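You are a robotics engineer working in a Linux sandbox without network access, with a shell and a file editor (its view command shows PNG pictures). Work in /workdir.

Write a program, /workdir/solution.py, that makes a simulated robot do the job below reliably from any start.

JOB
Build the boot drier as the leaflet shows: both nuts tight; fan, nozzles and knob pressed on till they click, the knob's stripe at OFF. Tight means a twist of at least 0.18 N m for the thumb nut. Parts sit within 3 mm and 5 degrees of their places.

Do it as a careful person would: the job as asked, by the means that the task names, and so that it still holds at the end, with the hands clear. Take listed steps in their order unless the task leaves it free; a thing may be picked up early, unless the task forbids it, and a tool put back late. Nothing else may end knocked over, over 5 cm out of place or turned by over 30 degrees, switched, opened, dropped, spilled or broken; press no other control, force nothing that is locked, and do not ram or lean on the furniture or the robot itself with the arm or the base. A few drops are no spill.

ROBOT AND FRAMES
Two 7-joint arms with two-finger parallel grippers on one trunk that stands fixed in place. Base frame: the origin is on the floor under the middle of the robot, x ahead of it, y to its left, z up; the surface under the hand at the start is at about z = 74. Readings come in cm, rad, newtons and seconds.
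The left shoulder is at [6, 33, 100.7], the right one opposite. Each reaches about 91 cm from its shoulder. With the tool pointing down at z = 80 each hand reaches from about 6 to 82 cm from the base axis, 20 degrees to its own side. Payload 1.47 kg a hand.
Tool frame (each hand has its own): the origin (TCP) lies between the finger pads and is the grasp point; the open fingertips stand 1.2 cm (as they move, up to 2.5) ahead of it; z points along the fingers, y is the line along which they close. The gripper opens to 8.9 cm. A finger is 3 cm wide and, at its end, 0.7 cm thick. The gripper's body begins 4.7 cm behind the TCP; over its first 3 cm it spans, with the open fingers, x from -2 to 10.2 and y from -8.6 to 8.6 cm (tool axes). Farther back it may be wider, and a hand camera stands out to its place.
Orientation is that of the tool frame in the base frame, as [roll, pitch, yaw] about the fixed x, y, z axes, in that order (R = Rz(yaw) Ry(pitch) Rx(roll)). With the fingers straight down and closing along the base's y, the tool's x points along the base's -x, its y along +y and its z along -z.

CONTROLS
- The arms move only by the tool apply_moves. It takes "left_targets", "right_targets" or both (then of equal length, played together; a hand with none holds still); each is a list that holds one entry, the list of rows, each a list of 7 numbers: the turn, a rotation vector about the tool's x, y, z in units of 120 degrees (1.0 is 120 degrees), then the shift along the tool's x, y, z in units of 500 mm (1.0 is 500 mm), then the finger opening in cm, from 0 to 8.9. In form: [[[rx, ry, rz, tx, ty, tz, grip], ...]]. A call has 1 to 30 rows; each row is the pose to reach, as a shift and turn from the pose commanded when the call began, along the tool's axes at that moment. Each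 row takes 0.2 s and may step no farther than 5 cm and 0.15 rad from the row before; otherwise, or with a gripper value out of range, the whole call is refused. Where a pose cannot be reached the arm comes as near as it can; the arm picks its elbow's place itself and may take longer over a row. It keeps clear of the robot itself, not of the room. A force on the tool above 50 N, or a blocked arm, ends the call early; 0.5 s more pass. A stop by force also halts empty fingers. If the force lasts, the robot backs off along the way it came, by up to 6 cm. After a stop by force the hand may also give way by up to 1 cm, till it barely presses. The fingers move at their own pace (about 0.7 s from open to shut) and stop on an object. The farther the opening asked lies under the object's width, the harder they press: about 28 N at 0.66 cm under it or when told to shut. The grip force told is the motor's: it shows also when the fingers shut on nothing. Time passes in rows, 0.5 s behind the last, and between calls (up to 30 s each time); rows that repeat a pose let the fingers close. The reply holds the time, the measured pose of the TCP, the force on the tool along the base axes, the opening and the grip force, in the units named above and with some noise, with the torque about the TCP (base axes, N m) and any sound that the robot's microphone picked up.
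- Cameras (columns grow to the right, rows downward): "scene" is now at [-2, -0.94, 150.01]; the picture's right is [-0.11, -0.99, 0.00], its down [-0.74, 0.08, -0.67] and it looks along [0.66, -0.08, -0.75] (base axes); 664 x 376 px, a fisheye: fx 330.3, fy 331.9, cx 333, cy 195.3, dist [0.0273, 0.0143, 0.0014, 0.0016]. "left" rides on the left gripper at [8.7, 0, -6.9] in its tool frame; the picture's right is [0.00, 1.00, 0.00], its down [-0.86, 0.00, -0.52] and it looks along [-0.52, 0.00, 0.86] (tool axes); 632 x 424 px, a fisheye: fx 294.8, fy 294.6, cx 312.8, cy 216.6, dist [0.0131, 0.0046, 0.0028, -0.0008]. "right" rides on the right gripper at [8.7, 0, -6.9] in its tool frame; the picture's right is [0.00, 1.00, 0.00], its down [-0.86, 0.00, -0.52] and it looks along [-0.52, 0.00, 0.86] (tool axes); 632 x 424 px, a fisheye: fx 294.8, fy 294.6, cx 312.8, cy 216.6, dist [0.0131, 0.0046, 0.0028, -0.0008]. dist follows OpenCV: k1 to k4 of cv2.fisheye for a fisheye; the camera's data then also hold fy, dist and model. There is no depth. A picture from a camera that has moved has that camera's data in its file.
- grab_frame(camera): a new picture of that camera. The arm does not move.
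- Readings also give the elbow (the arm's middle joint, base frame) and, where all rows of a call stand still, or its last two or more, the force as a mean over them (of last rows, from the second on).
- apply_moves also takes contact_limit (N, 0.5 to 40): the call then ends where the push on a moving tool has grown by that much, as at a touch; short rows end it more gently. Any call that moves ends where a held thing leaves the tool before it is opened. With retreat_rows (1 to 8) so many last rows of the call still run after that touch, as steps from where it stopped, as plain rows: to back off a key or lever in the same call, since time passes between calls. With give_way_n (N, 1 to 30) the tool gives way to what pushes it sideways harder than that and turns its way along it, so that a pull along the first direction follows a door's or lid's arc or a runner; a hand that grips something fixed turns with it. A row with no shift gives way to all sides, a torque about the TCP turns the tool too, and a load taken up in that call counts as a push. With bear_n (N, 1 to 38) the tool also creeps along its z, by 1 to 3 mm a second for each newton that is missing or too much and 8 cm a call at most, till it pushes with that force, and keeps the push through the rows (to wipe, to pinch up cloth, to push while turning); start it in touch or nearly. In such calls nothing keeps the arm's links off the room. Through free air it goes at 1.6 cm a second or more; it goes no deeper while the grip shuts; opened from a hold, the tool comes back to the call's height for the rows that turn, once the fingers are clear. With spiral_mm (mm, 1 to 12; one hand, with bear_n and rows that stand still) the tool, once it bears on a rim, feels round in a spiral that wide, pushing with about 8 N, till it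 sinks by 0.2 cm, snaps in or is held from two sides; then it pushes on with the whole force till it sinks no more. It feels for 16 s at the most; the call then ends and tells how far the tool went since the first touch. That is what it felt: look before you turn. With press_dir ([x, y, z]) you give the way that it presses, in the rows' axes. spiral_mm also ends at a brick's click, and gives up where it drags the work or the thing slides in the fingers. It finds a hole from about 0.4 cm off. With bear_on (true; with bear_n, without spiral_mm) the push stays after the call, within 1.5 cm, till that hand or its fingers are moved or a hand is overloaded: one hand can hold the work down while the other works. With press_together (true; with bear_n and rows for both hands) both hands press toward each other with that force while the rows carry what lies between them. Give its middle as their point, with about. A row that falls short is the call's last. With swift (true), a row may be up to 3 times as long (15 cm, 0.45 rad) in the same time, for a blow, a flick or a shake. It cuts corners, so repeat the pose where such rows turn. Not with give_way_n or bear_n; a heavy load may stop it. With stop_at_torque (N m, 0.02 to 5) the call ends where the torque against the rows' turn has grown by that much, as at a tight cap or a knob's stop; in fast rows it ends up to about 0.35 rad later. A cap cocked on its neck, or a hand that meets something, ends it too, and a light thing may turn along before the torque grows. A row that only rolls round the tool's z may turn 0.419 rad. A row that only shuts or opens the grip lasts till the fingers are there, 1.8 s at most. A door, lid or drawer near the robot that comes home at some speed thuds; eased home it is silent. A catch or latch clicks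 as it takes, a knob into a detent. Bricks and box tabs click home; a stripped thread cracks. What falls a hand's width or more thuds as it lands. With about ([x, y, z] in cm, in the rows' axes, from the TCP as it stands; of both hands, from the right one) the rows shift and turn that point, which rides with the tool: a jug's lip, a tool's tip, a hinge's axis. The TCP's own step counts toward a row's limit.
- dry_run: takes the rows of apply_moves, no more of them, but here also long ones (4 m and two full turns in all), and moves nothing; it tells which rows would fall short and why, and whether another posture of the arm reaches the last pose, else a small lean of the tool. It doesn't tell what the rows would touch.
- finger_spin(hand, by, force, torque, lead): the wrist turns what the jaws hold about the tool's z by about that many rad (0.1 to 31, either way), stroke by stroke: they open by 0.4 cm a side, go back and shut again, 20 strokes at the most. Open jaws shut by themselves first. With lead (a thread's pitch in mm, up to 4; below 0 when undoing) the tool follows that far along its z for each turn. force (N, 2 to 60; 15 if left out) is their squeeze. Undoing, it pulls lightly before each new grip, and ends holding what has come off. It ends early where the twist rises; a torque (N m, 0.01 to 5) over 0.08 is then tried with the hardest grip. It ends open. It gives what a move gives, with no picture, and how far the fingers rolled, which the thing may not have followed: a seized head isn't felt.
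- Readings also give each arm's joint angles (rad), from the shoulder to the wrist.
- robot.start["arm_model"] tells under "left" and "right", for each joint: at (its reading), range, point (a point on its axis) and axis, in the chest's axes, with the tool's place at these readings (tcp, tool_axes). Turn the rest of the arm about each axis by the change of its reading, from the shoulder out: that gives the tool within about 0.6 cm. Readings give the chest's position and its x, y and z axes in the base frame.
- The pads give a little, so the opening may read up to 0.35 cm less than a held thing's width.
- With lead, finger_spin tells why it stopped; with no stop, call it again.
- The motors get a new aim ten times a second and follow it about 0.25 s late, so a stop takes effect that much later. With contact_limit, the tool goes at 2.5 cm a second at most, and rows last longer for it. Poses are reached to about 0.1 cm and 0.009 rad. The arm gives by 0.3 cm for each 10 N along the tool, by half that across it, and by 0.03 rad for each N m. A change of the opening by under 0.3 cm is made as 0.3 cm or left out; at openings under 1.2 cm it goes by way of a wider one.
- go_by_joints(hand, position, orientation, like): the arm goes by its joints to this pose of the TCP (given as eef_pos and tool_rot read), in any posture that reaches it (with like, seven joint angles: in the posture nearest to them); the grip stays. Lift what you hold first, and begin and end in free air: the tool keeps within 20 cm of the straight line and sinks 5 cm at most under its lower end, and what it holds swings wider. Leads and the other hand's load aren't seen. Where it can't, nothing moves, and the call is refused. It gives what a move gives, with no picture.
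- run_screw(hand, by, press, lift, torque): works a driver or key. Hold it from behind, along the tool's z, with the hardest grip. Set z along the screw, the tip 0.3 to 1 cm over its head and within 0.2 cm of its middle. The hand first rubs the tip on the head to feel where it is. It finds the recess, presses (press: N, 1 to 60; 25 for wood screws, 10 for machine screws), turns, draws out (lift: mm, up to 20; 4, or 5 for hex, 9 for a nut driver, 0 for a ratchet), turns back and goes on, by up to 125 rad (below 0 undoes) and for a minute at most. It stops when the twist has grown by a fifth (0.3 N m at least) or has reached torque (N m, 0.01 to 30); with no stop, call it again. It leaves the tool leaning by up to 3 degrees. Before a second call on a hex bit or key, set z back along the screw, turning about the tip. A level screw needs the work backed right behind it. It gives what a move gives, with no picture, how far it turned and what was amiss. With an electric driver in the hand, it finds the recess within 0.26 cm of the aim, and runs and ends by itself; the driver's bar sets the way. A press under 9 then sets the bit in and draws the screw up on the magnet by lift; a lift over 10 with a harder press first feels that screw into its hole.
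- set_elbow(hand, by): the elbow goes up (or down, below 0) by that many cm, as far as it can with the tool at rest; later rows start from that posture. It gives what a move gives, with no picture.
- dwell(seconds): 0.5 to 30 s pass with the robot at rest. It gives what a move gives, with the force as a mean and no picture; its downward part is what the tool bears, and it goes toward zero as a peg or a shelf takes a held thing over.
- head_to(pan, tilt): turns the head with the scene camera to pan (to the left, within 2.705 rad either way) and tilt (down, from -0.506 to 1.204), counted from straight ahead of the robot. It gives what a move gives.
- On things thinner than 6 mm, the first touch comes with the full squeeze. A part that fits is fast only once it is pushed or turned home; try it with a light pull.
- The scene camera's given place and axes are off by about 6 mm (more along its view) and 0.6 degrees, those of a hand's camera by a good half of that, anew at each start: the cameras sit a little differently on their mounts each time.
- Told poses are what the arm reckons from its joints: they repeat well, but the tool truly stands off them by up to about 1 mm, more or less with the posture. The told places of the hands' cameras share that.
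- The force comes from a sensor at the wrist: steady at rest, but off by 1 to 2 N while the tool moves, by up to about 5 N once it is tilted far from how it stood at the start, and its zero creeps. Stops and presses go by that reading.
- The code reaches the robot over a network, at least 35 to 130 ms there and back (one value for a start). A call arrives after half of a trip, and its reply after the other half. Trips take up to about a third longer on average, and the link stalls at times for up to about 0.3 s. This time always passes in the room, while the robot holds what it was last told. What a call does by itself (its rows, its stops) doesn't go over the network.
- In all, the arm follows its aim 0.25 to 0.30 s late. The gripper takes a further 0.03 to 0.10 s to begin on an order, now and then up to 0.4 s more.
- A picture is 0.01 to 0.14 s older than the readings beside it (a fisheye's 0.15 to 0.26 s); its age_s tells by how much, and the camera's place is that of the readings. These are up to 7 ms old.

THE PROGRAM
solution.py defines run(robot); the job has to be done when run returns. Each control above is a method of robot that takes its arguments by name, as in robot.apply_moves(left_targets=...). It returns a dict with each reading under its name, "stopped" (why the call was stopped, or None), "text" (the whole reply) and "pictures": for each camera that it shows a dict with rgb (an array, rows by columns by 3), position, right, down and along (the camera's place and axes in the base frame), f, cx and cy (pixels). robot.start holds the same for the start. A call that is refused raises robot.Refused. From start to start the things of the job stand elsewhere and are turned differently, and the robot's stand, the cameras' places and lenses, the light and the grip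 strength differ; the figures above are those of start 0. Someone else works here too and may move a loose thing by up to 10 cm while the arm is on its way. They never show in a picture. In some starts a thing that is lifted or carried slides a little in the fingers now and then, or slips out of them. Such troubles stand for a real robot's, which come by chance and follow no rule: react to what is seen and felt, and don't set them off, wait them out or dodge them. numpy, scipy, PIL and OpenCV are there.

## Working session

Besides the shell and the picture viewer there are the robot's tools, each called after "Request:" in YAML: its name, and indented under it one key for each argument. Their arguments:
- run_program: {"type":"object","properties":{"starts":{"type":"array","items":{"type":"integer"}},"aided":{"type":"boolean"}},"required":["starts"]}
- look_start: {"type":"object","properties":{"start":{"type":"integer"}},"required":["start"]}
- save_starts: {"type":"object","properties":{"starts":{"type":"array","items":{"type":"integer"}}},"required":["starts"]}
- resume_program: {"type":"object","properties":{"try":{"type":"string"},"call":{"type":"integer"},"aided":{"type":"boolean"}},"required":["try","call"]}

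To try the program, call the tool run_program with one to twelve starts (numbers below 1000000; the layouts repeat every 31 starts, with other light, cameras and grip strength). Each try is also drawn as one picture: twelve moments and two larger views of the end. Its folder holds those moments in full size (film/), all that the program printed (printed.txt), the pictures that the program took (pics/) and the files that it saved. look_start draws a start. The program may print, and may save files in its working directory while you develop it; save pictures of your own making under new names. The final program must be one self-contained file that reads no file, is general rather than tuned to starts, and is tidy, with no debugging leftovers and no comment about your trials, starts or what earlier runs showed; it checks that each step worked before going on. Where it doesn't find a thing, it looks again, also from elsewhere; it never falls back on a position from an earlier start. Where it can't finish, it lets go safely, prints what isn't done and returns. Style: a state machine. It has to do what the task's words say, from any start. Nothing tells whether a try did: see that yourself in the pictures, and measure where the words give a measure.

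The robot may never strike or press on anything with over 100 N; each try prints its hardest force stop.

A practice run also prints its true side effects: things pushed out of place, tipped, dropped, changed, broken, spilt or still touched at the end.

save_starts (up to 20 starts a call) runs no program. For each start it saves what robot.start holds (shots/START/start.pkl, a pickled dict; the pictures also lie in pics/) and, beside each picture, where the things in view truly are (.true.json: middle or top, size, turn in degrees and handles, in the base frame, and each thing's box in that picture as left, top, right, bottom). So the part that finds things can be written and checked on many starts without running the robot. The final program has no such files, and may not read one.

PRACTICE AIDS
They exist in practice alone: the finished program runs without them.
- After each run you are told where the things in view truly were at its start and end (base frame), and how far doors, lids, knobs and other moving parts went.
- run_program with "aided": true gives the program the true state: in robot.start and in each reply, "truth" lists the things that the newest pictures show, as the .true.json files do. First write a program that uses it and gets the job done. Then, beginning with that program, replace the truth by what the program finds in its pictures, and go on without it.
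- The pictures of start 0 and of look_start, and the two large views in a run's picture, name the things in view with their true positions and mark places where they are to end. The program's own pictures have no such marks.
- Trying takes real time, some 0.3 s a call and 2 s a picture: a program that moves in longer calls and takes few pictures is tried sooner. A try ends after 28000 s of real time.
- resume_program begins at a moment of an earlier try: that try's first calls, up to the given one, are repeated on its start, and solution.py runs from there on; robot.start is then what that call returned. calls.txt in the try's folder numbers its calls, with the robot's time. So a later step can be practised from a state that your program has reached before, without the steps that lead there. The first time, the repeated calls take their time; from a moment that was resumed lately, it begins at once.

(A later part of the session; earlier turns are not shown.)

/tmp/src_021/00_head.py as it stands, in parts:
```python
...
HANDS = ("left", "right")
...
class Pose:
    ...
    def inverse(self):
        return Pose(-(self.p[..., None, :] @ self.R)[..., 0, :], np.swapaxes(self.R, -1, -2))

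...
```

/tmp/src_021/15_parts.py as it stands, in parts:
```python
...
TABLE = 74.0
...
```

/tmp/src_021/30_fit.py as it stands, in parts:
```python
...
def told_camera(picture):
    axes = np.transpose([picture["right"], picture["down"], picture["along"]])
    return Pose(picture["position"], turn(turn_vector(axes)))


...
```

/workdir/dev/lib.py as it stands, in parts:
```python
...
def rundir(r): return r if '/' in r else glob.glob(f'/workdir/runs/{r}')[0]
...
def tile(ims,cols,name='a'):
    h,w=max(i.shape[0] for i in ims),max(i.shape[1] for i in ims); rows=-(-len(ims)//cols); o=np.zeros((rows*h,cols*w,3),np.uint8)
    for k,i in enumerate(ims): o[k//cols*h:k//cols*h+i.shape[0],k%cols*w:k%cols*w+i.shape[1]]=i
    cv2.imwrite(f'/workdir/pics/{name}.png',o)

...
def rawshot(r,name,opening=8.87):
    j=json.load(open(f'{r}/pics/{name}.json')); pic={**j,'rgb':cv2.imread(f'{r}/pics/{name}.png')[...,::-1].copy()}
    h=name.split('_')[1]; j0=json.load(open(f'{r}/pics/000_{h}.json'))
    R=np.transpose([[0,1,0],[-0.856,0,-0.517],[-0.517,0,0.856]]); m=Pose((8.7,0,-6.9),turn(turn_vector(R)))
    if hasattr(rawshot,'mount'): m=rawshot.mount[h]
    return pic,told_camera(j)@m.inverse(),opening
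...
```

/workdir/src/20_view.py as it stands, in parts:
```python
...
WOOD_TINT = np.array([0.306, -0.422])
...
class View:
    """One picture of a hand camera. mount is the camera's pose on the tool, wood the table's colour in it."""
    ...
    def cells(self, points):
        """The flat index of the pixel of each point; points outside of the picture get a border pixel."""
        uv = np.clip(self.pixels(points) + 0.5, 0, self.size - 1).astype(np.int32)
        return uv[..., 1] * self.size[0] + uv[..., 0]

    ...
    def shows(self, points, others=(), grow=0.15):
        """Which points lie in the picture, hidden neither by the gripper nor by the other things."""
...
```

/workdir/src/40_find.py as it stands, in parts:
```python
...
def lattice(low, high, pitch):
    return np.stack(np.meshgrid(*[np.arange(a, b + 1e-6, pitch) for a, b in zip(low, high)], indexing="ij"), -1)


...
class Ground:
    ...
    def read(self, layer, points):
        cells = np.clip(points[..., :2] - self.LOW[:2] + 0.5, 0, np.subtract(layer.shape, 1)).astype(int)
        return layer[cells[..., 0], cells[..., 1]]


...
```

View /workdir/pics/a.png

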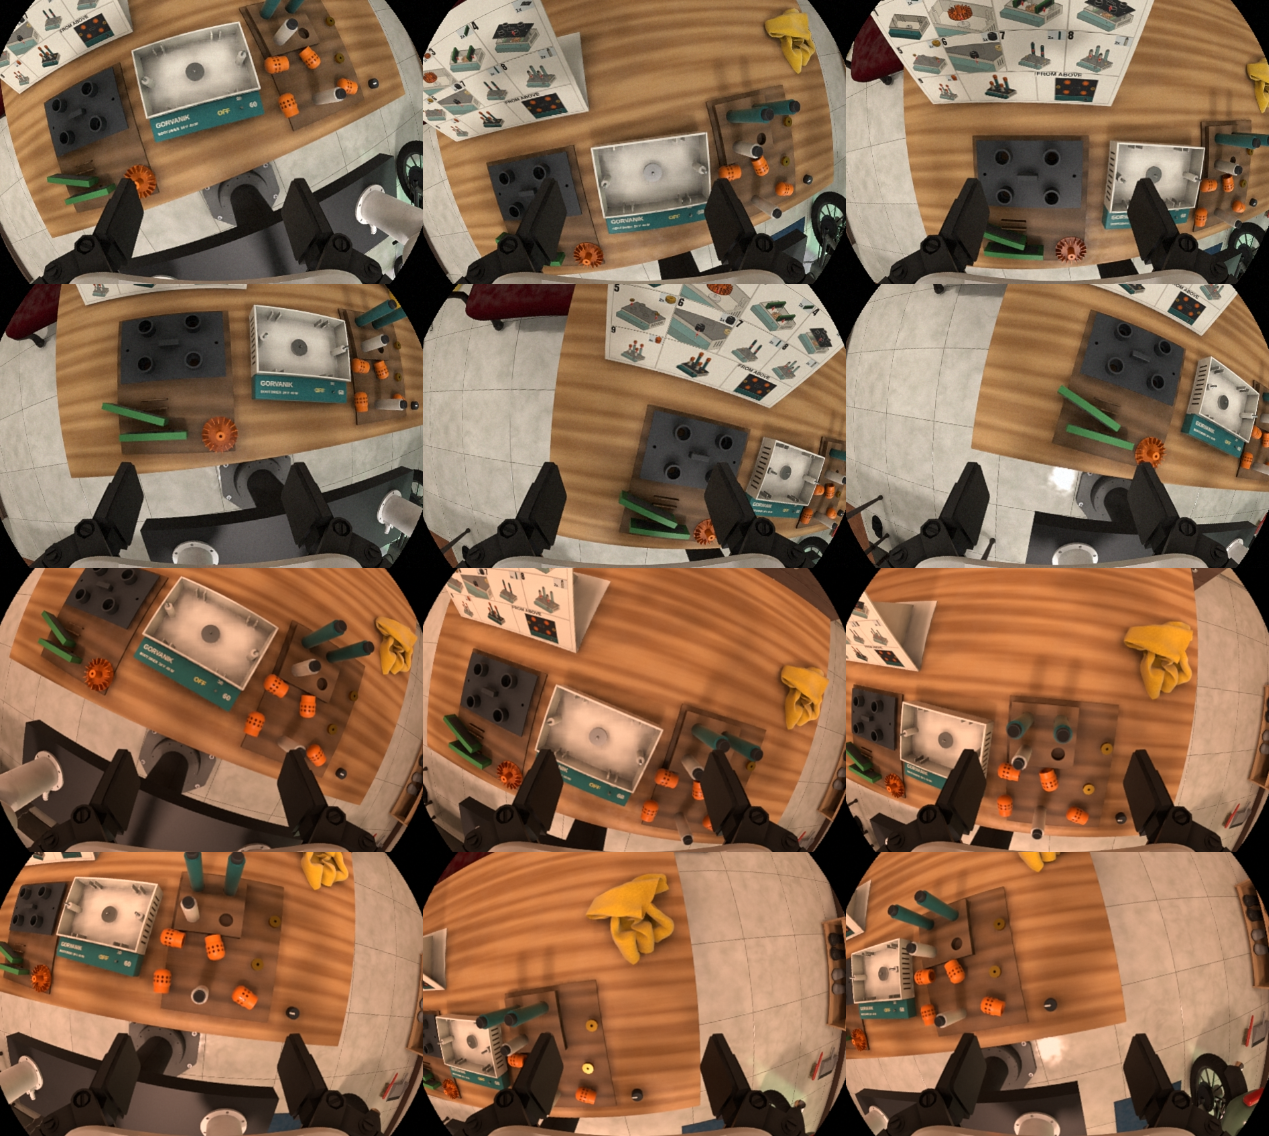

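View /workdir/pics/b.png

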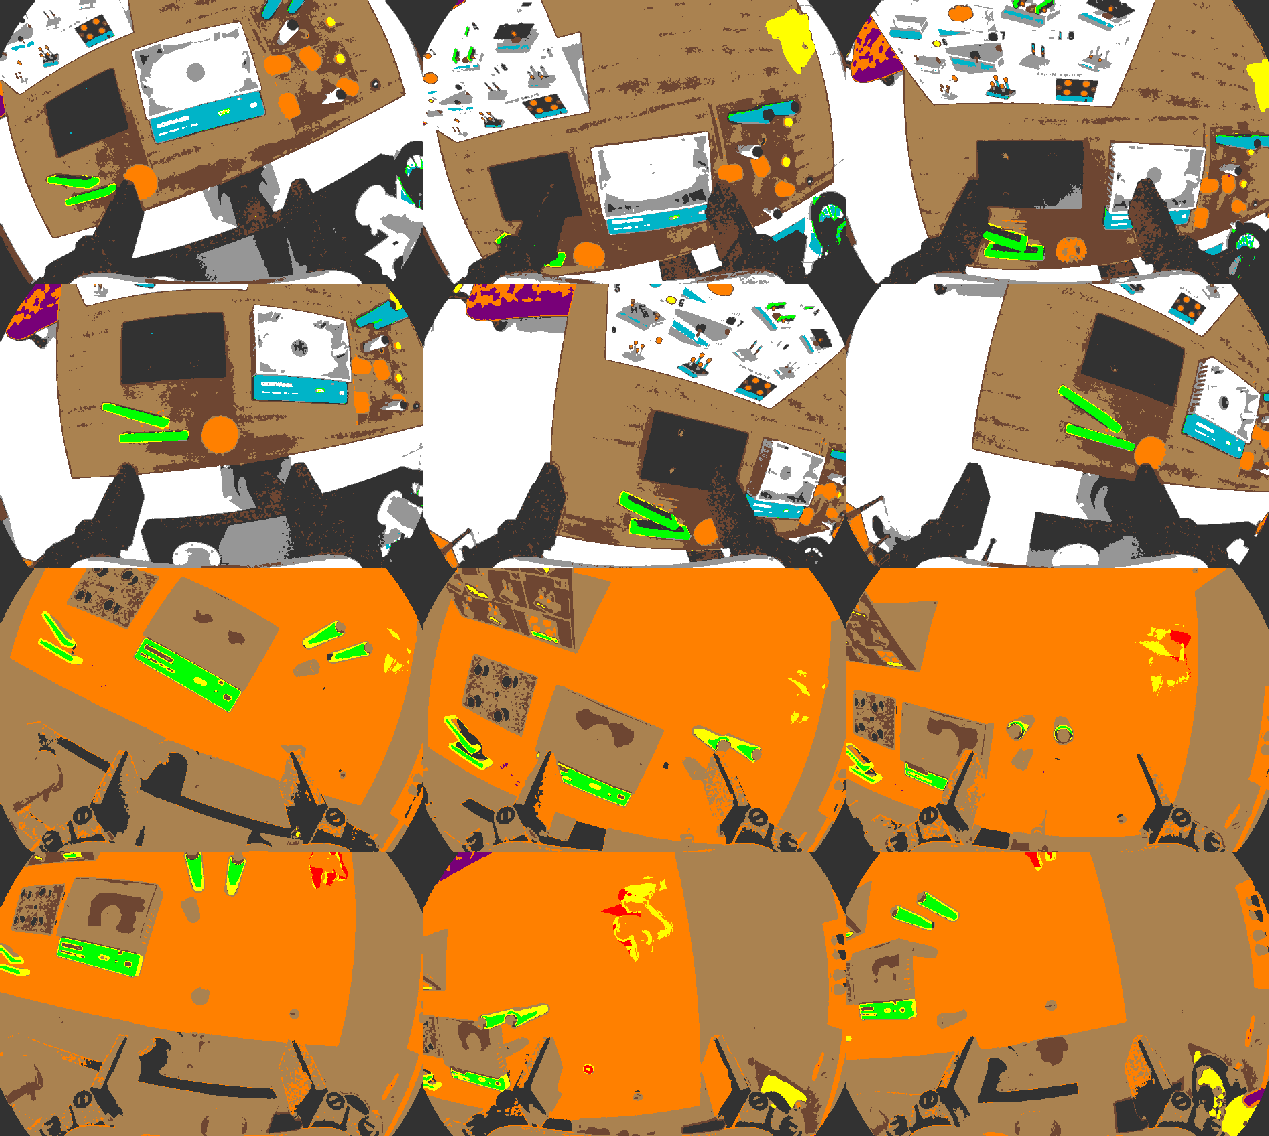

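```bash
cd /workdir; cat src/30_fit.py; ls -d runs/* | wc -l; ls shots | tr '\n' ' '
```

```text
def edge_evidence(view, thing, others, reach):
    """For each visible edge point of the thing: how its picture moves with it, and the edges seen across it."""
    points, along, outward, paint = thing.shape.edges(thing.pose.into(view.camera.p))
    points = thing.pose.out(points)
    seen = view.shows(points, others)
    if seen.sum() < 6:
        return None
    points, paint = points[seen], paint[seen]
    uv = view.pixels(points)
    slope = np.moveaxis(view.pixels(points + 0.01 * np.eye(3)[:, None]) - uv, 0, 2) / 0.01
    tangent, out = ((slope @ (way[seen] @ thing.pose.R.T)[..., None])[..., 0] for way in (along, outward))
    tangent = unit(tangent)
    normal = tangent[:, ::-1] * [1, -1]
    outline = (normal * out).sum(1, keepdims=True)
    normal = np.where(outline < 0, -normal, normal)
    offsets = np.arange(-reach - 2, reach + 2.1, 0.5)
    line = uv[:, None] + offsets[:, None] * normal[:, None]
    colours = sum(sample(view.smooth, line + k * tangent[:, None]) for k in (-1.2, 0, 1.2)) / 3
    step = np.linalg.norm(colours[:, 2:] - colours[:, :-2], axis=2) / np.sqrt(colours[:, 1:-1].mean(2) / 100 + 0.1)
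    step = ndimage.gaussian_filter1d(step, 0.8, axis=1)
    a, b, c = step[:, :-2], step[:, 1:-1], step[:, 2:]
    peak = (b > a) & (b >= c)
    place = np.where(peak, offsets[2:-2] + 0.25 * (a - c) / np.minimum(a - 2 * b + c, -1e-6), 0)
    own = np.clip(1.5 * LIKE[paint[:, None], sample(view.paints, line, cv2.INTER_NEAREST)], 0, 1)
    own = np.pad(ndimage.uniform_filter1d(own, 3, axis=1), ((0, 0), (2, 2)), "edge")
    hint = np.where((outline != 0) & (paint[:, None] != WOOD), (0.15 + 0.85 * own[:, :-8]) * (1 - 0.6 * own[:, 8:]), 1)
    return points, (normal[..., None] * slope).sum(1), place, peak * hint * (b ** 2 / (b ** 2 + 64)) ** 2


def fit(views, thing, slack, others=(), widths=(3, 1.5, 1, 0.7), axes=np.eye(3)):
    """Moves the thing till its edges lie on those in the views; returns the share of its edges that was found.

    slack is how far it may shift along and turn about the axes, widths how many pixels off an edge is
    still taken, round by round. Each of several views may be a little off as well.
    """
    first, pivot = thing.pose, thing.middle
    wobble = [0.05] * 3 + [0.0015] * 3 if len(views) > 1 else [1e-5] * 6
    prior = np.diag(1 / np.r_[slack, wobble * len(views)] ** 2)
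    total, support = np.zeros(len(prior)), 0.0
    for width in widths:
        table = []
        for k, view in enumerate(views):
            evidence = edge_evidence(view, thing, others, int(3 * width + 2))
            if evidence is not None:
                points, push, place, strength = evidence
                J = np.zeros((len(points), len(prior)))
                J[:, :6] = np.hstack([push @ axes, np.cross(points - thing.middle, push) @ axes])
                J[:, 6 + 6 * k:12 + 6 * k] = np.hstack([push, np.cross(points - view.camera.p, push)])
                table.append((J, place + (J[:, :6] @ total[:6])[:, None], strength))
        if not table:
            return 0.0
        J, place, strength = map(np.concatenate, zip(*table))
        for _ in range(6):
            match = strength * np.exp(-0.5 * ((place - (J @ total)[:, None]) / width) ** 2)
            found = match.sum(1)
            weight = 0.3 * found / (found + 0.15) / max(1.0, width)
            wanted = (match * place).sum(1) / (found + 1e-9)
            total = np.linalg.solve(J.T @ (J * weight[:, None]) + prior, J.T @ (weight * wanted))
        support = float(np.mean(found / (found + 0.15)))
        R = turn(axes @ total[3:6]) @ first.R
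        thing.pose = Pose(pivot + axes @ total[:3] - R @ thing.shape.middle, R)
    return support


def told_camera(picture):
    axes = np.transpose([picture["right"], picture["down"], picture["along"]])
    return Pose(picture["position"], turn(turn_vector(axes)))


def calibrate(shots):
    """A hand camera's true pose on the tool, from its open fingers' outline, and the table's colour in its pictures."""
    told = joined([tool.inverse() @ told_camera(picture) for picture, tool, _ in shots])
    mount = Pose(told.p.mean(0), Rotation.from_matrix(told.R.copy()).mean().as_matrix())
    pixels = np.array([picture["rgb"] for picture, _, _ in shots])
    spots = pixels[:, ::4, ::4].reshape(-1, 3) + 2.0
    tint = np.log(spots[:, ::2] / spots[:, 1:2])
    centre = WOOD_TINT
    for reach in (0.2, 0.12, 0.08, 0.08):
        wooden = (np.abs(tint - centre).max(1) < reach) & (spots[:, 1] > 40) & (spots[:, 0] < 245)
        centre = np.median(tint[wooden], 0)
    wood = np.median(spots[wooden, 1]) * np.exp([centre[0], 0, centre[1]])
    view = View({**shots[0][0], "rgb": np.median(pixels, 0)}, Pose(), WIDE, mount, wood)
    view.blinds = []
    fingers = Thing("fingers", Pose(), FingerOutline(np.mean([opening for _, _, opening in shots]), mount.p))
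    view.smooth /= 6
    support = fit([view], fingers, [0.22, 0.22, 0.42, 0.004, 0.004, 0.004], (), (14, 10, 7, 5, 3, 2, 1, 0.7), mount.R)
    return (fingers.pose.inverse() @ mount if support > 0.4 else mount), wood


106
0 1 10 11 12 13 14 15 16 17 18 19 2 20 21 22 23 24 25 26 27 28 29 3 30 4 5 6 62 63 64 65 66 67 68 69 7 70 71 72 73 76 8 9 
```

```bash
cd /workdir; cat > /tmp/a.py <<'E'
exec(open('/workdir/dev/lib.py').read())
def shots_of(r):
    n=int(r.split('start')[-1])
    names=[os.path.basename(f)[:-4] for f in sorted(glob.glob(r+'/pics/*.png'),key=lambda f:int(os.path.basename(f).split('_')[0]))][3:15]
    return {h:[rawshot(r,x) for x in names if h in x] for h in HANDS}
def old(shots):
    pixels = np.array([picture["rgb"] for picture, _, _ in shots])
    spots = pixels[:, ::4, ::4].reshape(-1, 3) + 2.0
    tint = np.log(spots[:, ::2] / spots[:, 1:2])
    centre = WOOD_TINT
    for reach in (0.2, 0.12, 0.08, 0.08):
        wooden = (np.abs(tint - centre).max(1) < reach) & (spots[:, 1] > 40) & (spots[:, 0] < 245)
        centre = np.median(tint[wooden], 0)
    return np.r_[centre,np.median(spots[wooden, 1])]
def new(shots):
    table=lattice((40,-45,TABLE),(90,45,TABLE),1.0).reshape(-1,3)
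    S=[]
    for pic,tool,op in shots:
        v=View(pic,tool,op,tool.inverse()@told_camera(pic),(1,1,1))
        S.append(v.rgb.reshape(-1,3)[v.cells(table[v.shows(table)])]+2.0)
    spots=np.concatenate(S)
    tint = np.log(spots[:, ::2] / spots[:, 1:2])
    med=np.median(tint,0)
    H,a,b=np.histogram2d(*tint.T,bins=100,range=[(-1,1),(-1.5,.5)])
    H=ndimage.gaussian_filter(H,3); i,j=np.unravel_index(H.argmax(),H.shape); mode=np.array([a[i]+.01,b[j]+.01])
    share=(np.abs(tint-mode).max(1)<.1).mean()
    H2=np.where((np.abs(a[:-1]-mode[0])[:,None]>.17)|(np.abs(b[:-1]-mode[1])[None]>.22),H,0)
    return med,mode,share,H2.max()/H.max()
for r in sorted(glob.glob('/workdir/runs/0[012]*')):
    if int(os.path.basename(r)[:3])<8: continue
    try: S=shots_of(r)
    except Exception as e: print(r,e); continue
    if any(len(S[h])!=6 for h in HANDS): continue
    out=[]
    for h in HANDS:
        o=old(S[h]); med,mode,share,second=new(S[h]); out.append(f'{o[0]:.2f} {o[1]:.2f} {o[2]:3.0f} | dmed {np.abs(med-o[:2]).max():.2f} dmode {np.abs(mode-o[:2]).max():.2f} sh {share:.2f} 2nd {second:.2f}')
    print(os.path.basename(r),' || '.join(out),flush=True)
E
python3 /tmp/a.py
```

```text
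008_start31 0.30 -0.46 104 | dmed 0.11 dmode 0.01 sh 0.43 2nd 0.73 || 0.30 -0.45 110 | dmed 0.07 dmode 0.02 sh 0.53 2nd 0.44
008_start32 0.29 -0.44 104 | dmed 0.09 dmode 0.01 sh 0.45 2nd 0.61 || 0.32 -0.48  95 | dmed 0.06 dmode 0.01 sh 0.51 2nd 0.44
008_start33 0.28 -0.42 110 | dmed 0.06 dmode 0.01 sh 0.50 2nd 0.60 || 0.27 -0.42  92 | dmed 0.02 dmode 0.01 sh 0.55 2nd 0.34
008_start34 0.26 -0.38 102 | dmed 0.12 dmode 0.01 sh 0.43 2nd 0.75 || 0.30 -0.38  98 | dmed 0.06 dmode 0.01 sh 0.52 2nd 0.46
/workdir/runs/009_start11 [Errno 2] No such file or directory: '/workdir/runs/009_start11/pics/000_right.json'
/workdir/runs/010_start11 [Errno 2] No such file or directory: '/workdir/runs/010_start11/pics/000_right.json'
011_start35 0.25 -0.41 105 | dmed 0.09 dmode 0.02 sh 0.48 2nd 0.69 || 0.23 -0.37 113 | dmed 0.04 dmode 0.00 sh 0.54 2nd 0.38
011_start36 0.29 -0.39 104 | dmed 0.08 dmode 0.00 sh 0.46 2nd 0.56 || 0.29 -0.44 102 | dmed 0.06 dmode 0.01 sh 0.52 2nd 0.39
011_start37 0.30 -0.41 100 | dmed 0.12 dmode 0.04 sh 0.44 2nd 0.76 || 0.28 -0.40 100 | dmed 0.09 dmode 0.03 sh 0.49 2nd 0.61
011_start38 0.25 -0.39  99 | dmed 0.08 dmode 0.00 sh 0.48 2nd 0.58 || 0.24 -0.40 101 | dmed 0.05 dmode 0.01 sh 0.53 2nd 0.35
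011_start39 0.25 -0.39 105 | dmed 0.14 dmode 0.02 sh 0.42 2nd 0.89 || 0.25 -0.40 102 | dmed 0.09 dmode 0.01 sh 0.47 2nd 0.50
011_start40 0.35 -0.47  97 | dmed 0.12 dmode 0.02 sh 0.43 2nd 0.87 || 0.30 -0.43 115 | dmed 0.07 dmode 0.02 sh 0.49 2nd 0.50
011_start41 0.31 -0.48  94 | dmed 0.15 dmode 0.01 sh 0.40 2nd 1.00 || 0.26 -0.45  93 | dmed 0.06 dmode 0.01 sh 0.51 2nd 0.51
011_start42 0.33 -0.47  99 | dmed 0.16 dmode 0.34 sh 0.36 2nd 0.95 || 0.31 -0.47 103 | dmed 0.10 dmode 0.02 sh 0.47 2nd 0.57
011_start43 0.22 -0.33 107 | dmed 0.10 dmode 0.01 sh 0.46 2nd 0.67 || 0.23 -0.36 104 | dmed 0.04 dmode 0.01 sh 0.51 2nd 0.41
011_start44 0.30 -0.41 105 | dmed 0.12 dmode 0.02 sh 0.44 2nd 0.82 || 0.30 -0.42 105 | dmed 0.07 dmode 0.01 sh 0.52 2nd 0.52
011_start45 0.27 -0.38 109 | dmed 0.12 dmode 0.01 sh 0.43 2nd 0.74 || 0.25 -0.38  92 | dmed 0.06 dmode 0.01 sh 0.49 2nd 0.44
011_start46 0.26 -0.41 104 | dmed 0.11 dmode 0.02 sh 0.42 2nd 0.89 || 0.26 -0.41 107 | dmed 0.09 dmode 0.02 sh 0.47 2nd 0.66
012_start47 0.33 -0.48 117 | dmed 0.09 dmode 0.01 sh 0.45 2nd 0.69 || 0.34 -0.50 102 | dmed 0.05 dmode 0.01 sh 0.52 2nd 0.46
012_start49 0.34 -0.47  96 | dmed 0.09 dmode 0.02 sh 0.46 2nd 0.67 || 0.39 -0.50  91 | dmed 0.07 dmode 0.01 sh 0.49 2nd 0.58
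012_start50 0.33 -0.42 105 | dmed 0.09 dmode 0.01 sh 0.47 2nd 0.62 || 0.25 -0.38  97 | dmed 0.07 dmode 0.03 sh 0.53 2nd 0.48
012_start51 0.26 -0.41 101 | dmed 0.11 dmode 0.04 sh 0.46 2nd 0.69 || 0.34 -0.45  94 | dmed 0.08 dmode 0.02 sh 0.50 2nd 0.55
012_start53 0.32 -0.45 101 | dmed 0.09 dmode 0.02 sh 0.46 2nd 0.66 || 0.27 -0.44 101 | dmed 0.08 dmode 0.03 sh 0.51 2nd 0.49
012_start55 0.26 -0.34 141 | dmed 0.05 dmode 0.01 sh 0.55 2nd 0.45 || 0.26 -0.34 111 | dmed 0.03 dmode 0.01 sh 0.58 2nd 0.32
012_start56 0.26 -0.44  95 | dmed 0.08 dmode 0.01 sh 0.46 2nd 0.68 || 0.25 -0.41 100 | dmed 0.05 dmode 0.00 sh 0.52 2nd 0.43
012_start57 0.28 -0.42 107 | dmed 0.12 dmode 0.01 sh 0.43 2nd 0.82 || 0.27 -0.42  93 | dmed 0.11 dmode 0.03 sh 0.45 2nd 0.90
012_start58 0.32 -0.44 107 | dmed 0.10 dmode 0.03 sh 0.46 2nd 0.69 || 0.31 -0.45 111 | dmed 0.07 dmode 0.02 sh 0.53 2nd 0.49
012_start59 0.30 -0.43  95 | dmed 0.09 dmode 0.02 sh 0.46 2nd 0.65 || 0.30 -0.42 110 | dmed 0.06 dmode 0.01 sh 0.52 2nd 0.43
012_start60 0.36 -0.48 120 | dmed 0.10 dmode 0.03 sh 0.46 2nd 0.70 || 0.31 -0.45 108 | dmed 0.08 dmode 0.02 sh 0.51 2nd 0.51
013_start5 0.26 -0.38 109 | dmed 0.09 dmode 0.01 sh 0.45 2nd 0.56 || 0.29 -0.41 109 | dmed 0.06 dmode 0.02 sh 0.51 2nd 0.42
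013_start9 0.34 -0.47 125 | dmed 0.12 dmode 0.02 sh 0.44 2nd 0.77 || 0.27 -0.36 153 | dmed 0.11 dmode 0.05 sh 0.36 2nd 0.77
014_start12 0.25 -0.37 113 | dmed 0.09 dmode 0.00 sh 0.46 2nd 0.66 || 0.28 -0.40 107 | dmed 0.04 dmode 0.01 sh 0.53 2nd 0.40
014_start17 0.26 -0.42 108 | dmed 0.07 dmode 0.01 sh 0.49 2nd 0.54 || 0.23 -0.39 102 | dmed 0.07 dmode 0.02 sh 0.51 2nd 0.54
014_start5 0.26 -0.38 109 | dmed 0.09 dmode 0.01 sh 0.45 2nd 0.56 || 0.29 -0.41 106 | dmed 0.06 dmode 0.02 sh 0.51 2nd 0.42
014_start9 0.34 -0.47 123 | dmed 0.12 dmode 0.01 sh 0.41 2nd 0.79 || 0.27 -0.36 153 | dmed 0.11 dmode 0.05 sh 0.36 2nd 0.77
016_start1 0.26 -0.40 109 | dmed 0.09 dmode 0.01 sh 0.48 2nd 0.58 || 0.27 -0.41 103 | dmed 0.06 dmode 0.02 sh 0.51 2nd 0.44
016_start12 0.25 -0.36 113 | dmed 0.09 dmode 0.01 sh 0.46 2nd 0.66 || 0.28 -0.40 107 | dmed 0.04 dmode 0.01 sh 0.53 2nd 0.40
016_start17 0.26 -0.42 107 | dmed 0.07 dmode 0.01 sh 0.49 2nd 0.54 || 0.23 -0.39 104 | dmed 0.07 dmode 0.02 sh 0.51 2nd 0.53
016_start2 0.32 -0.51 113 | dmed 0.05 dmode 0.01 sh 0.48 2nd 0.61 || 0.29 -0.49 108 | dmed 0.02 dmode 0.00 sh 0.56 2nd 0.34
016_start5 0.26 -0.38 109 | dmed 0.09 dmode 0.01 sh 0.45 2nd 0.56 || 0.29 -0.41 104 | dmed 0.06 dmode 0.02 sh 0.51 2nd 0.42
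016_start9 0.34 -0.47 125 | dmed 0.12 dmode 0.02 sh 0.44 2nd 0.76 || 0.27 -0.36 153 | dmed 0.11 dmode 0.05 sh 0.36 2nd 0.77
018_start0 0.30 -0.47 100 | dmed 0.11 dmode 0.02 sh 0.43 2nd 0.74 || 0.28 -0.46  96 | dmed 0.07 dmode 0.01 sh 0.48 2nd 0.48
018_start15 0.25 -0.36  98 | dmed 0.09 dmode 0.01 sh 0.45 2nd 0.74 || 0.29 -0.38 103 | dmed 0.08 dmode 0.01 sh 0.50 2nd 0.60
018_start18 0.16 -0.32 113 | dmed 0.09 dmode 0.01 sh 0.46 2nd 0.60 || 0.26 -0.36  96 | dmed 0.07 dmode 0.01 sh 0.49 2nd 0.53
018_start19 0.37 -0.46  82 | dmed 0.09 dmode 0.01 sh 0.44 2nd 0.68 || 0.32 -0.44  94 | dmed 0.06 dmode 0.01 sh 0.51 2nd 0.49
018_start20 0.32 -0.45  94 | dmed 0.11 dmode 0.02 sh 0.44 2nd 0.70 || 0.30 -0.44 109 | dmed 0.09 dmode 0.03 sh 0.53 2nd 0.50
018_start27 0.22 -0.38 103 | dmed 0.10 dmode 0.03 sh 0.45 2nd 0.67 || 0.25 -0.41  97 | dmed 0.07 dmode 0.02 sh 0.52 2nd 0.44
018_start29 0.26 -0.39 104 | dmed 0.11 dmode 0.02 sh 0.45 2nd 0.68 || 0.29 -0.41  97 | dmed 0.08 dmode 0.02 sh 0.48 2nd 0.55
018_start3 0.29 -0.41 101 | dmed 0.11 dmode 0.00 sh 0.43 2nd 0.77 || 0.25 -0.39 102 | dmed 0.07 dmode 0.00 sh 0.51 2nd 0.46
018_start7 0.31 -0.45  96 | dmed 0.07 dmode 0.00 sh 0.47 2nd 0.60 || 0.29 -0.45  97 | dmed 0.04 dmode 0.02 sh 0.55 2nd 0.36
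018_start8 0.26 -0.40  93 | dmed 0.14 dmode 0.01 sh 0.41 2nd 0.94 || 0.26 -0.37 102 | dmed 0.09 dmode 0.02 sh 0.50 2nd 0.55
019_start10 0.23 -0.41  96 | dmed 0.14 dmode 0.00 sh 0.41 2nd 0.93 || 0.26 -0.42 109 | dmed 0.06 dmode 0.01 sh 0.53 2nd 0.49
019_start11 0.26 -0.41 113 | dmed 0.14 dmode 0.02 sh 0.41 2nd 0.93 || 0.28 -0.44 100 | dmed 0.08 dmode 0.01 sh 0.48 2nd 0.55
019_start13 0.27 -0.45 111 | dmed 0.11 dmode 0.00 sh 0.44 2nd 0.80 || 0.28 -0.46 112 | dmed 0.06 dmode 0.01 sh 0.53 2nd 0.51
019_start14 0.26 -0.41 115 | dmed 0.11 dmode 0.02 sh 0.43 2nd 0.80 || 0.26 -0.42  98 | dmed 0.06 dmode 0.01 sh 0.49 2nd 0.48
019_start15 0.25 -0.36  98 | dmed 0.09 dmode 0.01 sh 0.45 2nd 0.74 || 0.29 -0.38 103 | dmed 0.08 dmode 0.01 sh 0.50 2nd 0.59
019_start16 0.35 -0.47 117 | dmed 0.09 dmode 0.02 sh 0.45 2nd 0.68 || 0.27 -0.41  99 | dmed 0.05 dmode 0.00 sh 0.51 2nd 0.44
019_start18 0.16 -0.32 113 | dmed 0.09 dmode 0.01 sh 0.46 2nd 0.61 || 0.26 -0.36  96 | dmed 0.08 dmode 0.01 sh 0.49 2nd 0.53
019_start28 0.23 -0.37 125 | dmed 0.09 dmode 0.02 sh 0.49 2nd 0.62 || 0.23 -0.37 120 | dmed 0.05 dmode 0.02 sh 0.55 2nd 0.39
019_start3 0.29 -0.41 101 | dmed 0.11 dmode 0.00 sh 0.43 2nd 0.77 || 0.25 -0.39 101 | dmed 0.07 dmode 0.00 sh 0.51 2nd 0.46
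019_start4 0.27 -0.40 106 | dmed 0.10 dmode 0.01 sh 0.46 2nd 0.73 || 0.30 -0.45 105 | dmed 0.04 dmode 0.02 sh 0.56 2nd 0.41
019_start6 0.27 -0.43 110 | dmed 0.11 dmode 0.02 sh 0.44 2nd 0.73 || 0.29 -0.45 114 | dmed 0.08 dmode 0.02 sh 0.49 2nd 0.54
019_start8 0.26 -0.41  93 | dmed 0.14 dmode 0.02 sh 0.41 2nd 0.93 || 0.26 -0.37 104 | dmed 0.09 dmode 0.02 sh 0.50 2nd 0.55
020_start0 0.30 -0.47 102 | dmed 0.10 dmode 0.02 sh 0.43 2nd 0.74 || 0.28 -0.46  94 | dmed 0.07 dmode 0.01 sh 0.49 2nd 0.47
020_start1 0.26 -0.40 109 | dmed 0.09 dmode 0.01 sh 0.48 2nd 0.58 || 0.27 -0.41 103 | dmed 0.06 dmode 0.02 sh 0.51 2nd 0.44
020_start13 0.27 -0.45 111 | dmed 0.11 dmode 0.00 sh 0.44 2nd 0.81 || 0.28 -0.46 112 | dmed 0.06 dmode 0.01 sh 0.53 2nd 0.50
020_start18 0.16 -0.32 113 | dmed 0.09 dmode 0.01 sh 0.46 2nd 0.60 || 0.26 -0.36  94 | dmed 0.07 dmode 0.01 sh 0.49 2nd 0.53
020_start21 0.27 -0.44  99 | dmed 0.10 dmode 0.01 sh 0.44 2nd 0.65 || 0.26 -0.44  83 | dmed 0.07 dmode 0.01 sh 0.51 2nd 0.42
020_start22 0.25 -0.41  82 | dmed 0.09 dmode 0.02 sh 0.45 2nd 0.60 || 0.25 -0.39  92 | dmed 0.08 dmode 0.02 sh 0.47 2nd 0.51
020_start23 0.25 -0.40  99 | dmed 0.08 dmode 0.01 sh 0.46 2nd 0.60 || 0.29 -0.44  93 | dmed 0.04 dmode 0.01 sh 0.55 2nd 0.35
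020_start24 0.23 -0.39  97 | dmed 0.05 dmode 0.02 sh 0.54 2nd 0.46 || 0.22 -0.39 104 | dmed 0.03 dmode 0.01 sh 0.57 2nd 0.32
020_start25 0.32 -0.42  97 | dmed 0.09 dmode 0.01 sh 0.46 2nd 0.71 || 0.28 -0.39  95 | dmed 0.05 dmode 0.01 sh 0.52 2nd 0.45
020_start26 0.26 -0.38 110 | dmed 0.12 dmode 0.01 sh 0.42 2nd 0.85 || 0.27 -0.40 102 | dmed 0.10 dmode 0.03 sh 0.47 2nd 0.78
020_start30 0.28 -0.41  87 | dmed 0.17 dmode 0.01 sh 0.40 2nd 0.95 || 0.23 -0.38  96 | dmed 0.06 dmode 0.01 sh 0.51 2nd 0.51
020_start7 0.31 -0.45  97 | dmed 0.07 dmode 0.00 sh 0.47 2nd 0.60 || 0.29 -0.45  97 | dmed 0.04 dmode 0.02 sh 0.55 2nd 0.36
021_start62 0.27 -0.41 108 | dmed 0.12 dmode 0.02 sh 0.43 2nd 0.74 || 0.27 -0.43 101 | dmed 0.08 dmode 0.02 sh 0.49 2nd 0.47
021_start63 0.27 -0.47 100 | dmed 0.08 dmode 0.02 sh 0.46 2nd 0.60 || 0.27 -0.45 110 | dmed 0.07 dmode 0.02 sh 0.51 2nd 0.43
021_start64 0.27 -0.42 114 | dmed 0.06 dmode 0.01 sh 0.49 2nd 0.58 || 0.27 -0.41  91 | dmed 0.03 dmode 0.00 sh 0.54 2nd 0.34
021_start65 0.29 -0.35  97 | dmed 0.12 dmode 0.00 sh 0.42 2nd 0.75 || 0.25 -0.35 109 | dmed 0.07 dmode 0.02 sh 0.50 2nd 0.49
021_start66 0.28 -0.39 109 | dmed 0.10 dmode 0.02 sh 0.46 2nd 0.72 || 0.30 -0.41 100 | dmed 0.05 dmode 0.02 sh 0.53 2nd 0.42
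021_start67 0.21 -0.35 102 | dmed 0.09 dmode 0.00 sh 0.45 2nd 0.57 || 0.30 -0.42 100 | dmed 0.07 dmode 0.03 sh 0.52 2nd 0.40
021_start68 0.30 -0.47  99 | dmed 0.12 dmode 0.02 sh 0.42 2nd 0.82 || 0.30 -0.47  83 | dmed 0.08 dmode 0.02 sh 0.45 2nd 0.63
021_start69 0.32 -0.45 100 | dmed 0.07 dmode 0.01 sh 0.47 2nd 0.61 || 0.31 -0.45 109 | dmed 0.03 dmode 0.00 sh 0.54 2nd 0.34
021_start70 0.28 -0.41 111 | dmed 0.15 dmode 0.02 sh 0.40 2nd 0.99 || 0.27 -0.42  98 | dmed 0.09 dmode 0.01 sh 0.48 2nd 0.53
021_start71 0.26 -0.39 102 | dmed 0.12 dmode 0.01 sh 0.41 2nd 0.84 || 0.24 -0.36  97 | dmed 0.08 dmode 0.01 sh 0.48 2nd 0.48
021_start72 0.35 -0.46  96 | dmed 0.15 dmode 0.33 sh 0.39 2nd 0.99 || 0.30 -0.42  91 | dmed 0.05 dmode 0.01 sh 0.51 2nd 0.53
021_start73 0.29 -0.46 106 | dmed 0.16 dmode 0.01 sh 0.39 2nd 1.00 || 0.33 -0.48 105 | dmed 0.08 dmode 0.01 sh 0.47 2nd 0.56
024_start74 0.24 -0.39 118 | dmed 0.09 dmode 0.01 sh 0.48 2nd 0.67 || 0.33 -0.46  96 | dmed 0.04 dmode 0.01 sh 0.52 2nd 0.42
024_start75 0.28 -0.45  99 | dmed 0.12 dmode 0.01 sh 0.43 2nd 0.84 || 0.27 -0.47 102 | dmed 0.07 dmode 0.02 sh 0.52 2nd 0.51
024_start76 0.32 -0.45 110 | dmed 0.12 dmode 0.02 sh 0.43 2nd 0.81 || 0.25 -0.22 153 | dmed 0.32 dmode 0.37 sh 0.50 2nd 0.47
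024_start77 0.28 -0.44 109 | dmed 0.10 dmode 0.03 sh 0.45 2nd 0.81 || 0.28 -0.44 101 | dmed 0.08 dmode 0.03 sh 0.50 2nd 0.69
024_start78 0.25 -0.44 105 | dmed 0.10 dmode 0.01 sh 0.45 2nd 0.65 || 0.27 -0.45 109 | dmed 0.05 dmode 0.02 sh 0.52 2nd 0.46
024_start79 0.27 -0.37 106 | dmed 0.07 dmode 0.00 sh 0.46 2nd 0.60 || 0.28 -0.37  89 | dmed 0.07 dmode 0.02 sh 0.49 2nd 0.54
024_start80 0.33 -0.42 110 | dmed 0.09 dmode 0.01 sh 0.46 2nd 0.65 || 0.28 -0.38 106 | dmed 0.07 dmode 0.01 sh 0.49 2nd 0.55
024_start81 0.30 -0.39  96 | dmed 0.09 dmode 0.02 sh 0.46 2nd 0.63 || 0.23 -0.35  97 | dmed 0.08 dmode 0.02 sh 0.53 2nd 0.49
024_start82 0.31 -0.43  97 | dmed 0.10 dmode 0.02 sh 0.45 2nd 0.70 || 0.27 -0.42 104 | dmed 0.08 dmode 0.03 sh 0.52 2nd 0.55
024_start83 0.29 -0.40  96 | dmed 0.10 dmode 0.01 sh 0.45 2nd 0.64 || 0.29 -0.39  85 | dmed 0.07 dmode 0.02 sh 0.51 2nd 0.41
024_start84 0.34 -0.41  95 | dmed 0.09 dmode 0.02 sh 0.47 2nd 0.62 || 0.30 -0.42  98 | dmed 0.08 dmode 0.03 sh 0.50 2nd 0.51
024_start85 0.39 -0.51 131 | dmed 0.07 dmode 0.00 sh 0.48 2nd 0.56 || 0.33 -0.48 120 | dmed 0.04 dmode 0.01 sh 0.55 2nd 0.36
```

Request:
save_starts:
  starts: [1000,1001,1002,1003,1004,1005,1006,1007,1008,1009,1010,1011,1012,1013,1014,1015,1016,1017,1018,1019]

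```text
shots/1000: start.pkl, pics/000_scene.true.json, pics/000_right.true.json, pics/000_left.true.json
shots/1001: start.pkl, pics/000_scene.true.json, pics/000_right.true.json, pics/000_left.true.json
shots/1002: start.pkl, pics/000_scene.true.json, pics/000_right.true.json, pics/000_left.true.json
shots/1003: start.pkl, pics/000_scene.true.json, pics/000_right.true.json, pics/000_left.true.json
shots/1004: start.pkl, pics/000_scene.true.json, pics/000_right.true.json, pics/000_left.true.json
shots/1005: start.pkl, pics/000_scene.true.json, pics/000_right.true.json, pics/000_left.true.json
shots/1006: start.pkl, pics/000_scene.true.json, pics/000_right.true.json, pics/000_left.true.json
shots/1007: start.pkl, pics/000_scene.true.json, pics/000_right.true.json, pics/000_left.true.json
shots/1008: start.pkl, pics/000_scene.true.json, pics/000_right.true.json, pics/000_left.true.json
shots/1009: start.pkl, pics/000_scene.true.json, pics/000_right.true.json, pics/000_left.true.json
shots/1010: start.pkl, pics/000_scene.true.json, pics/000_right.true.json, pics/000_left.true.json
shots/1011: start.pkl, pics/000_scene.true.json, pics/000_right.true.json, pics/000_left.true.json
shots/1012: start.pkl, pics/000_scene.true.json, pics/000_right.true.json, pics/000_left.true.json
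shots/1013: start.pkl, pics/000_scene.true.json, pics/000_right.true.json, pics/000_left.true.json
shots/1014: start.pkl, pics/000_scene.true.json, pics/000_right.true.json, pics/000_left.true.json
shots/1015: start.pkl, pics/000_scene.true.json, pics/000_right.true.json, pics/000_left.true.json
shots/1016: start.pkl, pics/000_scene.true.json, pics/000_right.true.json, pics/000_left.true.json
shots/1017: start.pkl, pics/000_scene.true.json, pics/000_right.true.json, pics/000_left.true.json
shots/1018: start.pkl, pics/000_scene.true.json, pics/000_right.true.json, pics/000_left.true.json
shots/1019: start.pkl, pics/000_scene.true.json, pics/000_right.true.json, pics/000_left.true.json
```

Request:
save_starts:
  starts: [1020,1021,1022,1023,1024,1025,1026,1027,1028,1029,1030,1031,1032,1033,1034,1035,1036,1037,1038,1039]

```text
shots/1020: start.pkl, pics/000_scene.true.json, pics/000_right.true.json, pics/000_left.true.json
shots/1021: start.pkl, pics/000_scene.true.json, pics/000_right.true.json, pics/000_left.true.json
shots/1022: start.pkl, pics/000_scene.true.json, pics/000_right.true.json, pics/000_left.true.json
shots/1023: start.pkl, pics/000_scene.true.json, pics/000_right.true.json, pics/000_left.true.json
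shots/1024: start.pkl, pics/000_scene.true.json, pics/000_right.true.json, pics/000_left.true.json
shots/1025: start.pkl, pics/000_scene.true.json, pics/000_right.true.json, pics/000_left.true.json
shots/1026: start.pkl, pics/000_scene.true.json, pics/000_right.true.json, pics/000_left.true.json
shots/1027: start.pkl, pics/000_scene.true.json, pics/000_right.true.json, pics/000_left.true.json
shots/1028: start.pkl, pics/000_scene.true.json, pics/000_right.true.json, pics/000_left.true.json
shots/1029: start.pkl, pics/000_scene.true.json, pics/000_right.true.json, pics/000_left.true.json
shots/1030: start.pkl, pics/000_scene.true.json, pics/000_right.true.json, pics/000_left.true.json
shots/1031: start.pkl, pics/000_scene.true.json, pics/000_right.true.json, pics/000_left.true.json
shots/1032: start.pkl, pics/000_scene.true.json, pics/000_right.true.json, pics/000_left.true.json
shots/1033: start.pkl, pics/000_scene.true.json, pics/000_right.true.json, pics/000_left.true.json
shots/1034: start.pkl, pics/000_scene.true.json, pics/000_right.true.json, pics/000_left.true.json
shots/1035: start.pkl, pics/000_scene.true.json, pics/000_right.true.json, pics/000_left.true.json
shots/1036: start.pkl, pics/000_scene.true.json, pics/000_right.true.json, pics/000_left.true.json
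shots/1037: start.pkl, pics/000_scene.true.json, pics/000_right.true.json, pics/000_left.true.json
shots/1038: start.pkl, pics/000_scene.true.json, pics/000_right.true.json, pics/000_left.true.json
shots/1039: start.pkl, pics/000_scene.true.json, pics/000_right.true.json, pics/000_left.true.json
```

```bash
df -h /workdir | tail -1; du -sh /workdir/shots/1000
```

```text
/dev/vda        252G  6.8G   75G   9% /
3.3M	/workdir/shots/1000
```

```bash
cd /workdir; cat > /tmp/a.py <<'E'
exec(open('/workdir/dev/lib.py').read())
ims=[]
for n in range(1000,1040):
    for h in ('scene',)+HANDS:
        im=cv2.imread(f'/workdir/shots/{n}/pics/000_{h}.png'); ims.append(cv2.resize(im,(128,86),interpolation=cv2.INTER_AREA))
tile(ims,12,'a')
# does the cast of one camera stay through a run?
r=rundir('024_start76')
names=[os.path.basename(f)[:-4] for f in sorted(glob.glob(r+'/pics/*.png'),key=lambda f:int(os.path.basename(f).split('_')[0]))]
tile([cv2.resize(cv2.imread(f'{r}/pics/{x}.png'),(210,141),interpolation=cv2.INTER_AREA) for x in names[:3]+[x for x in names[3:] if 'right' in x][::4][:21]],6,'b')
E
python3 /tmp/a.py
```

```text
(no output)
```

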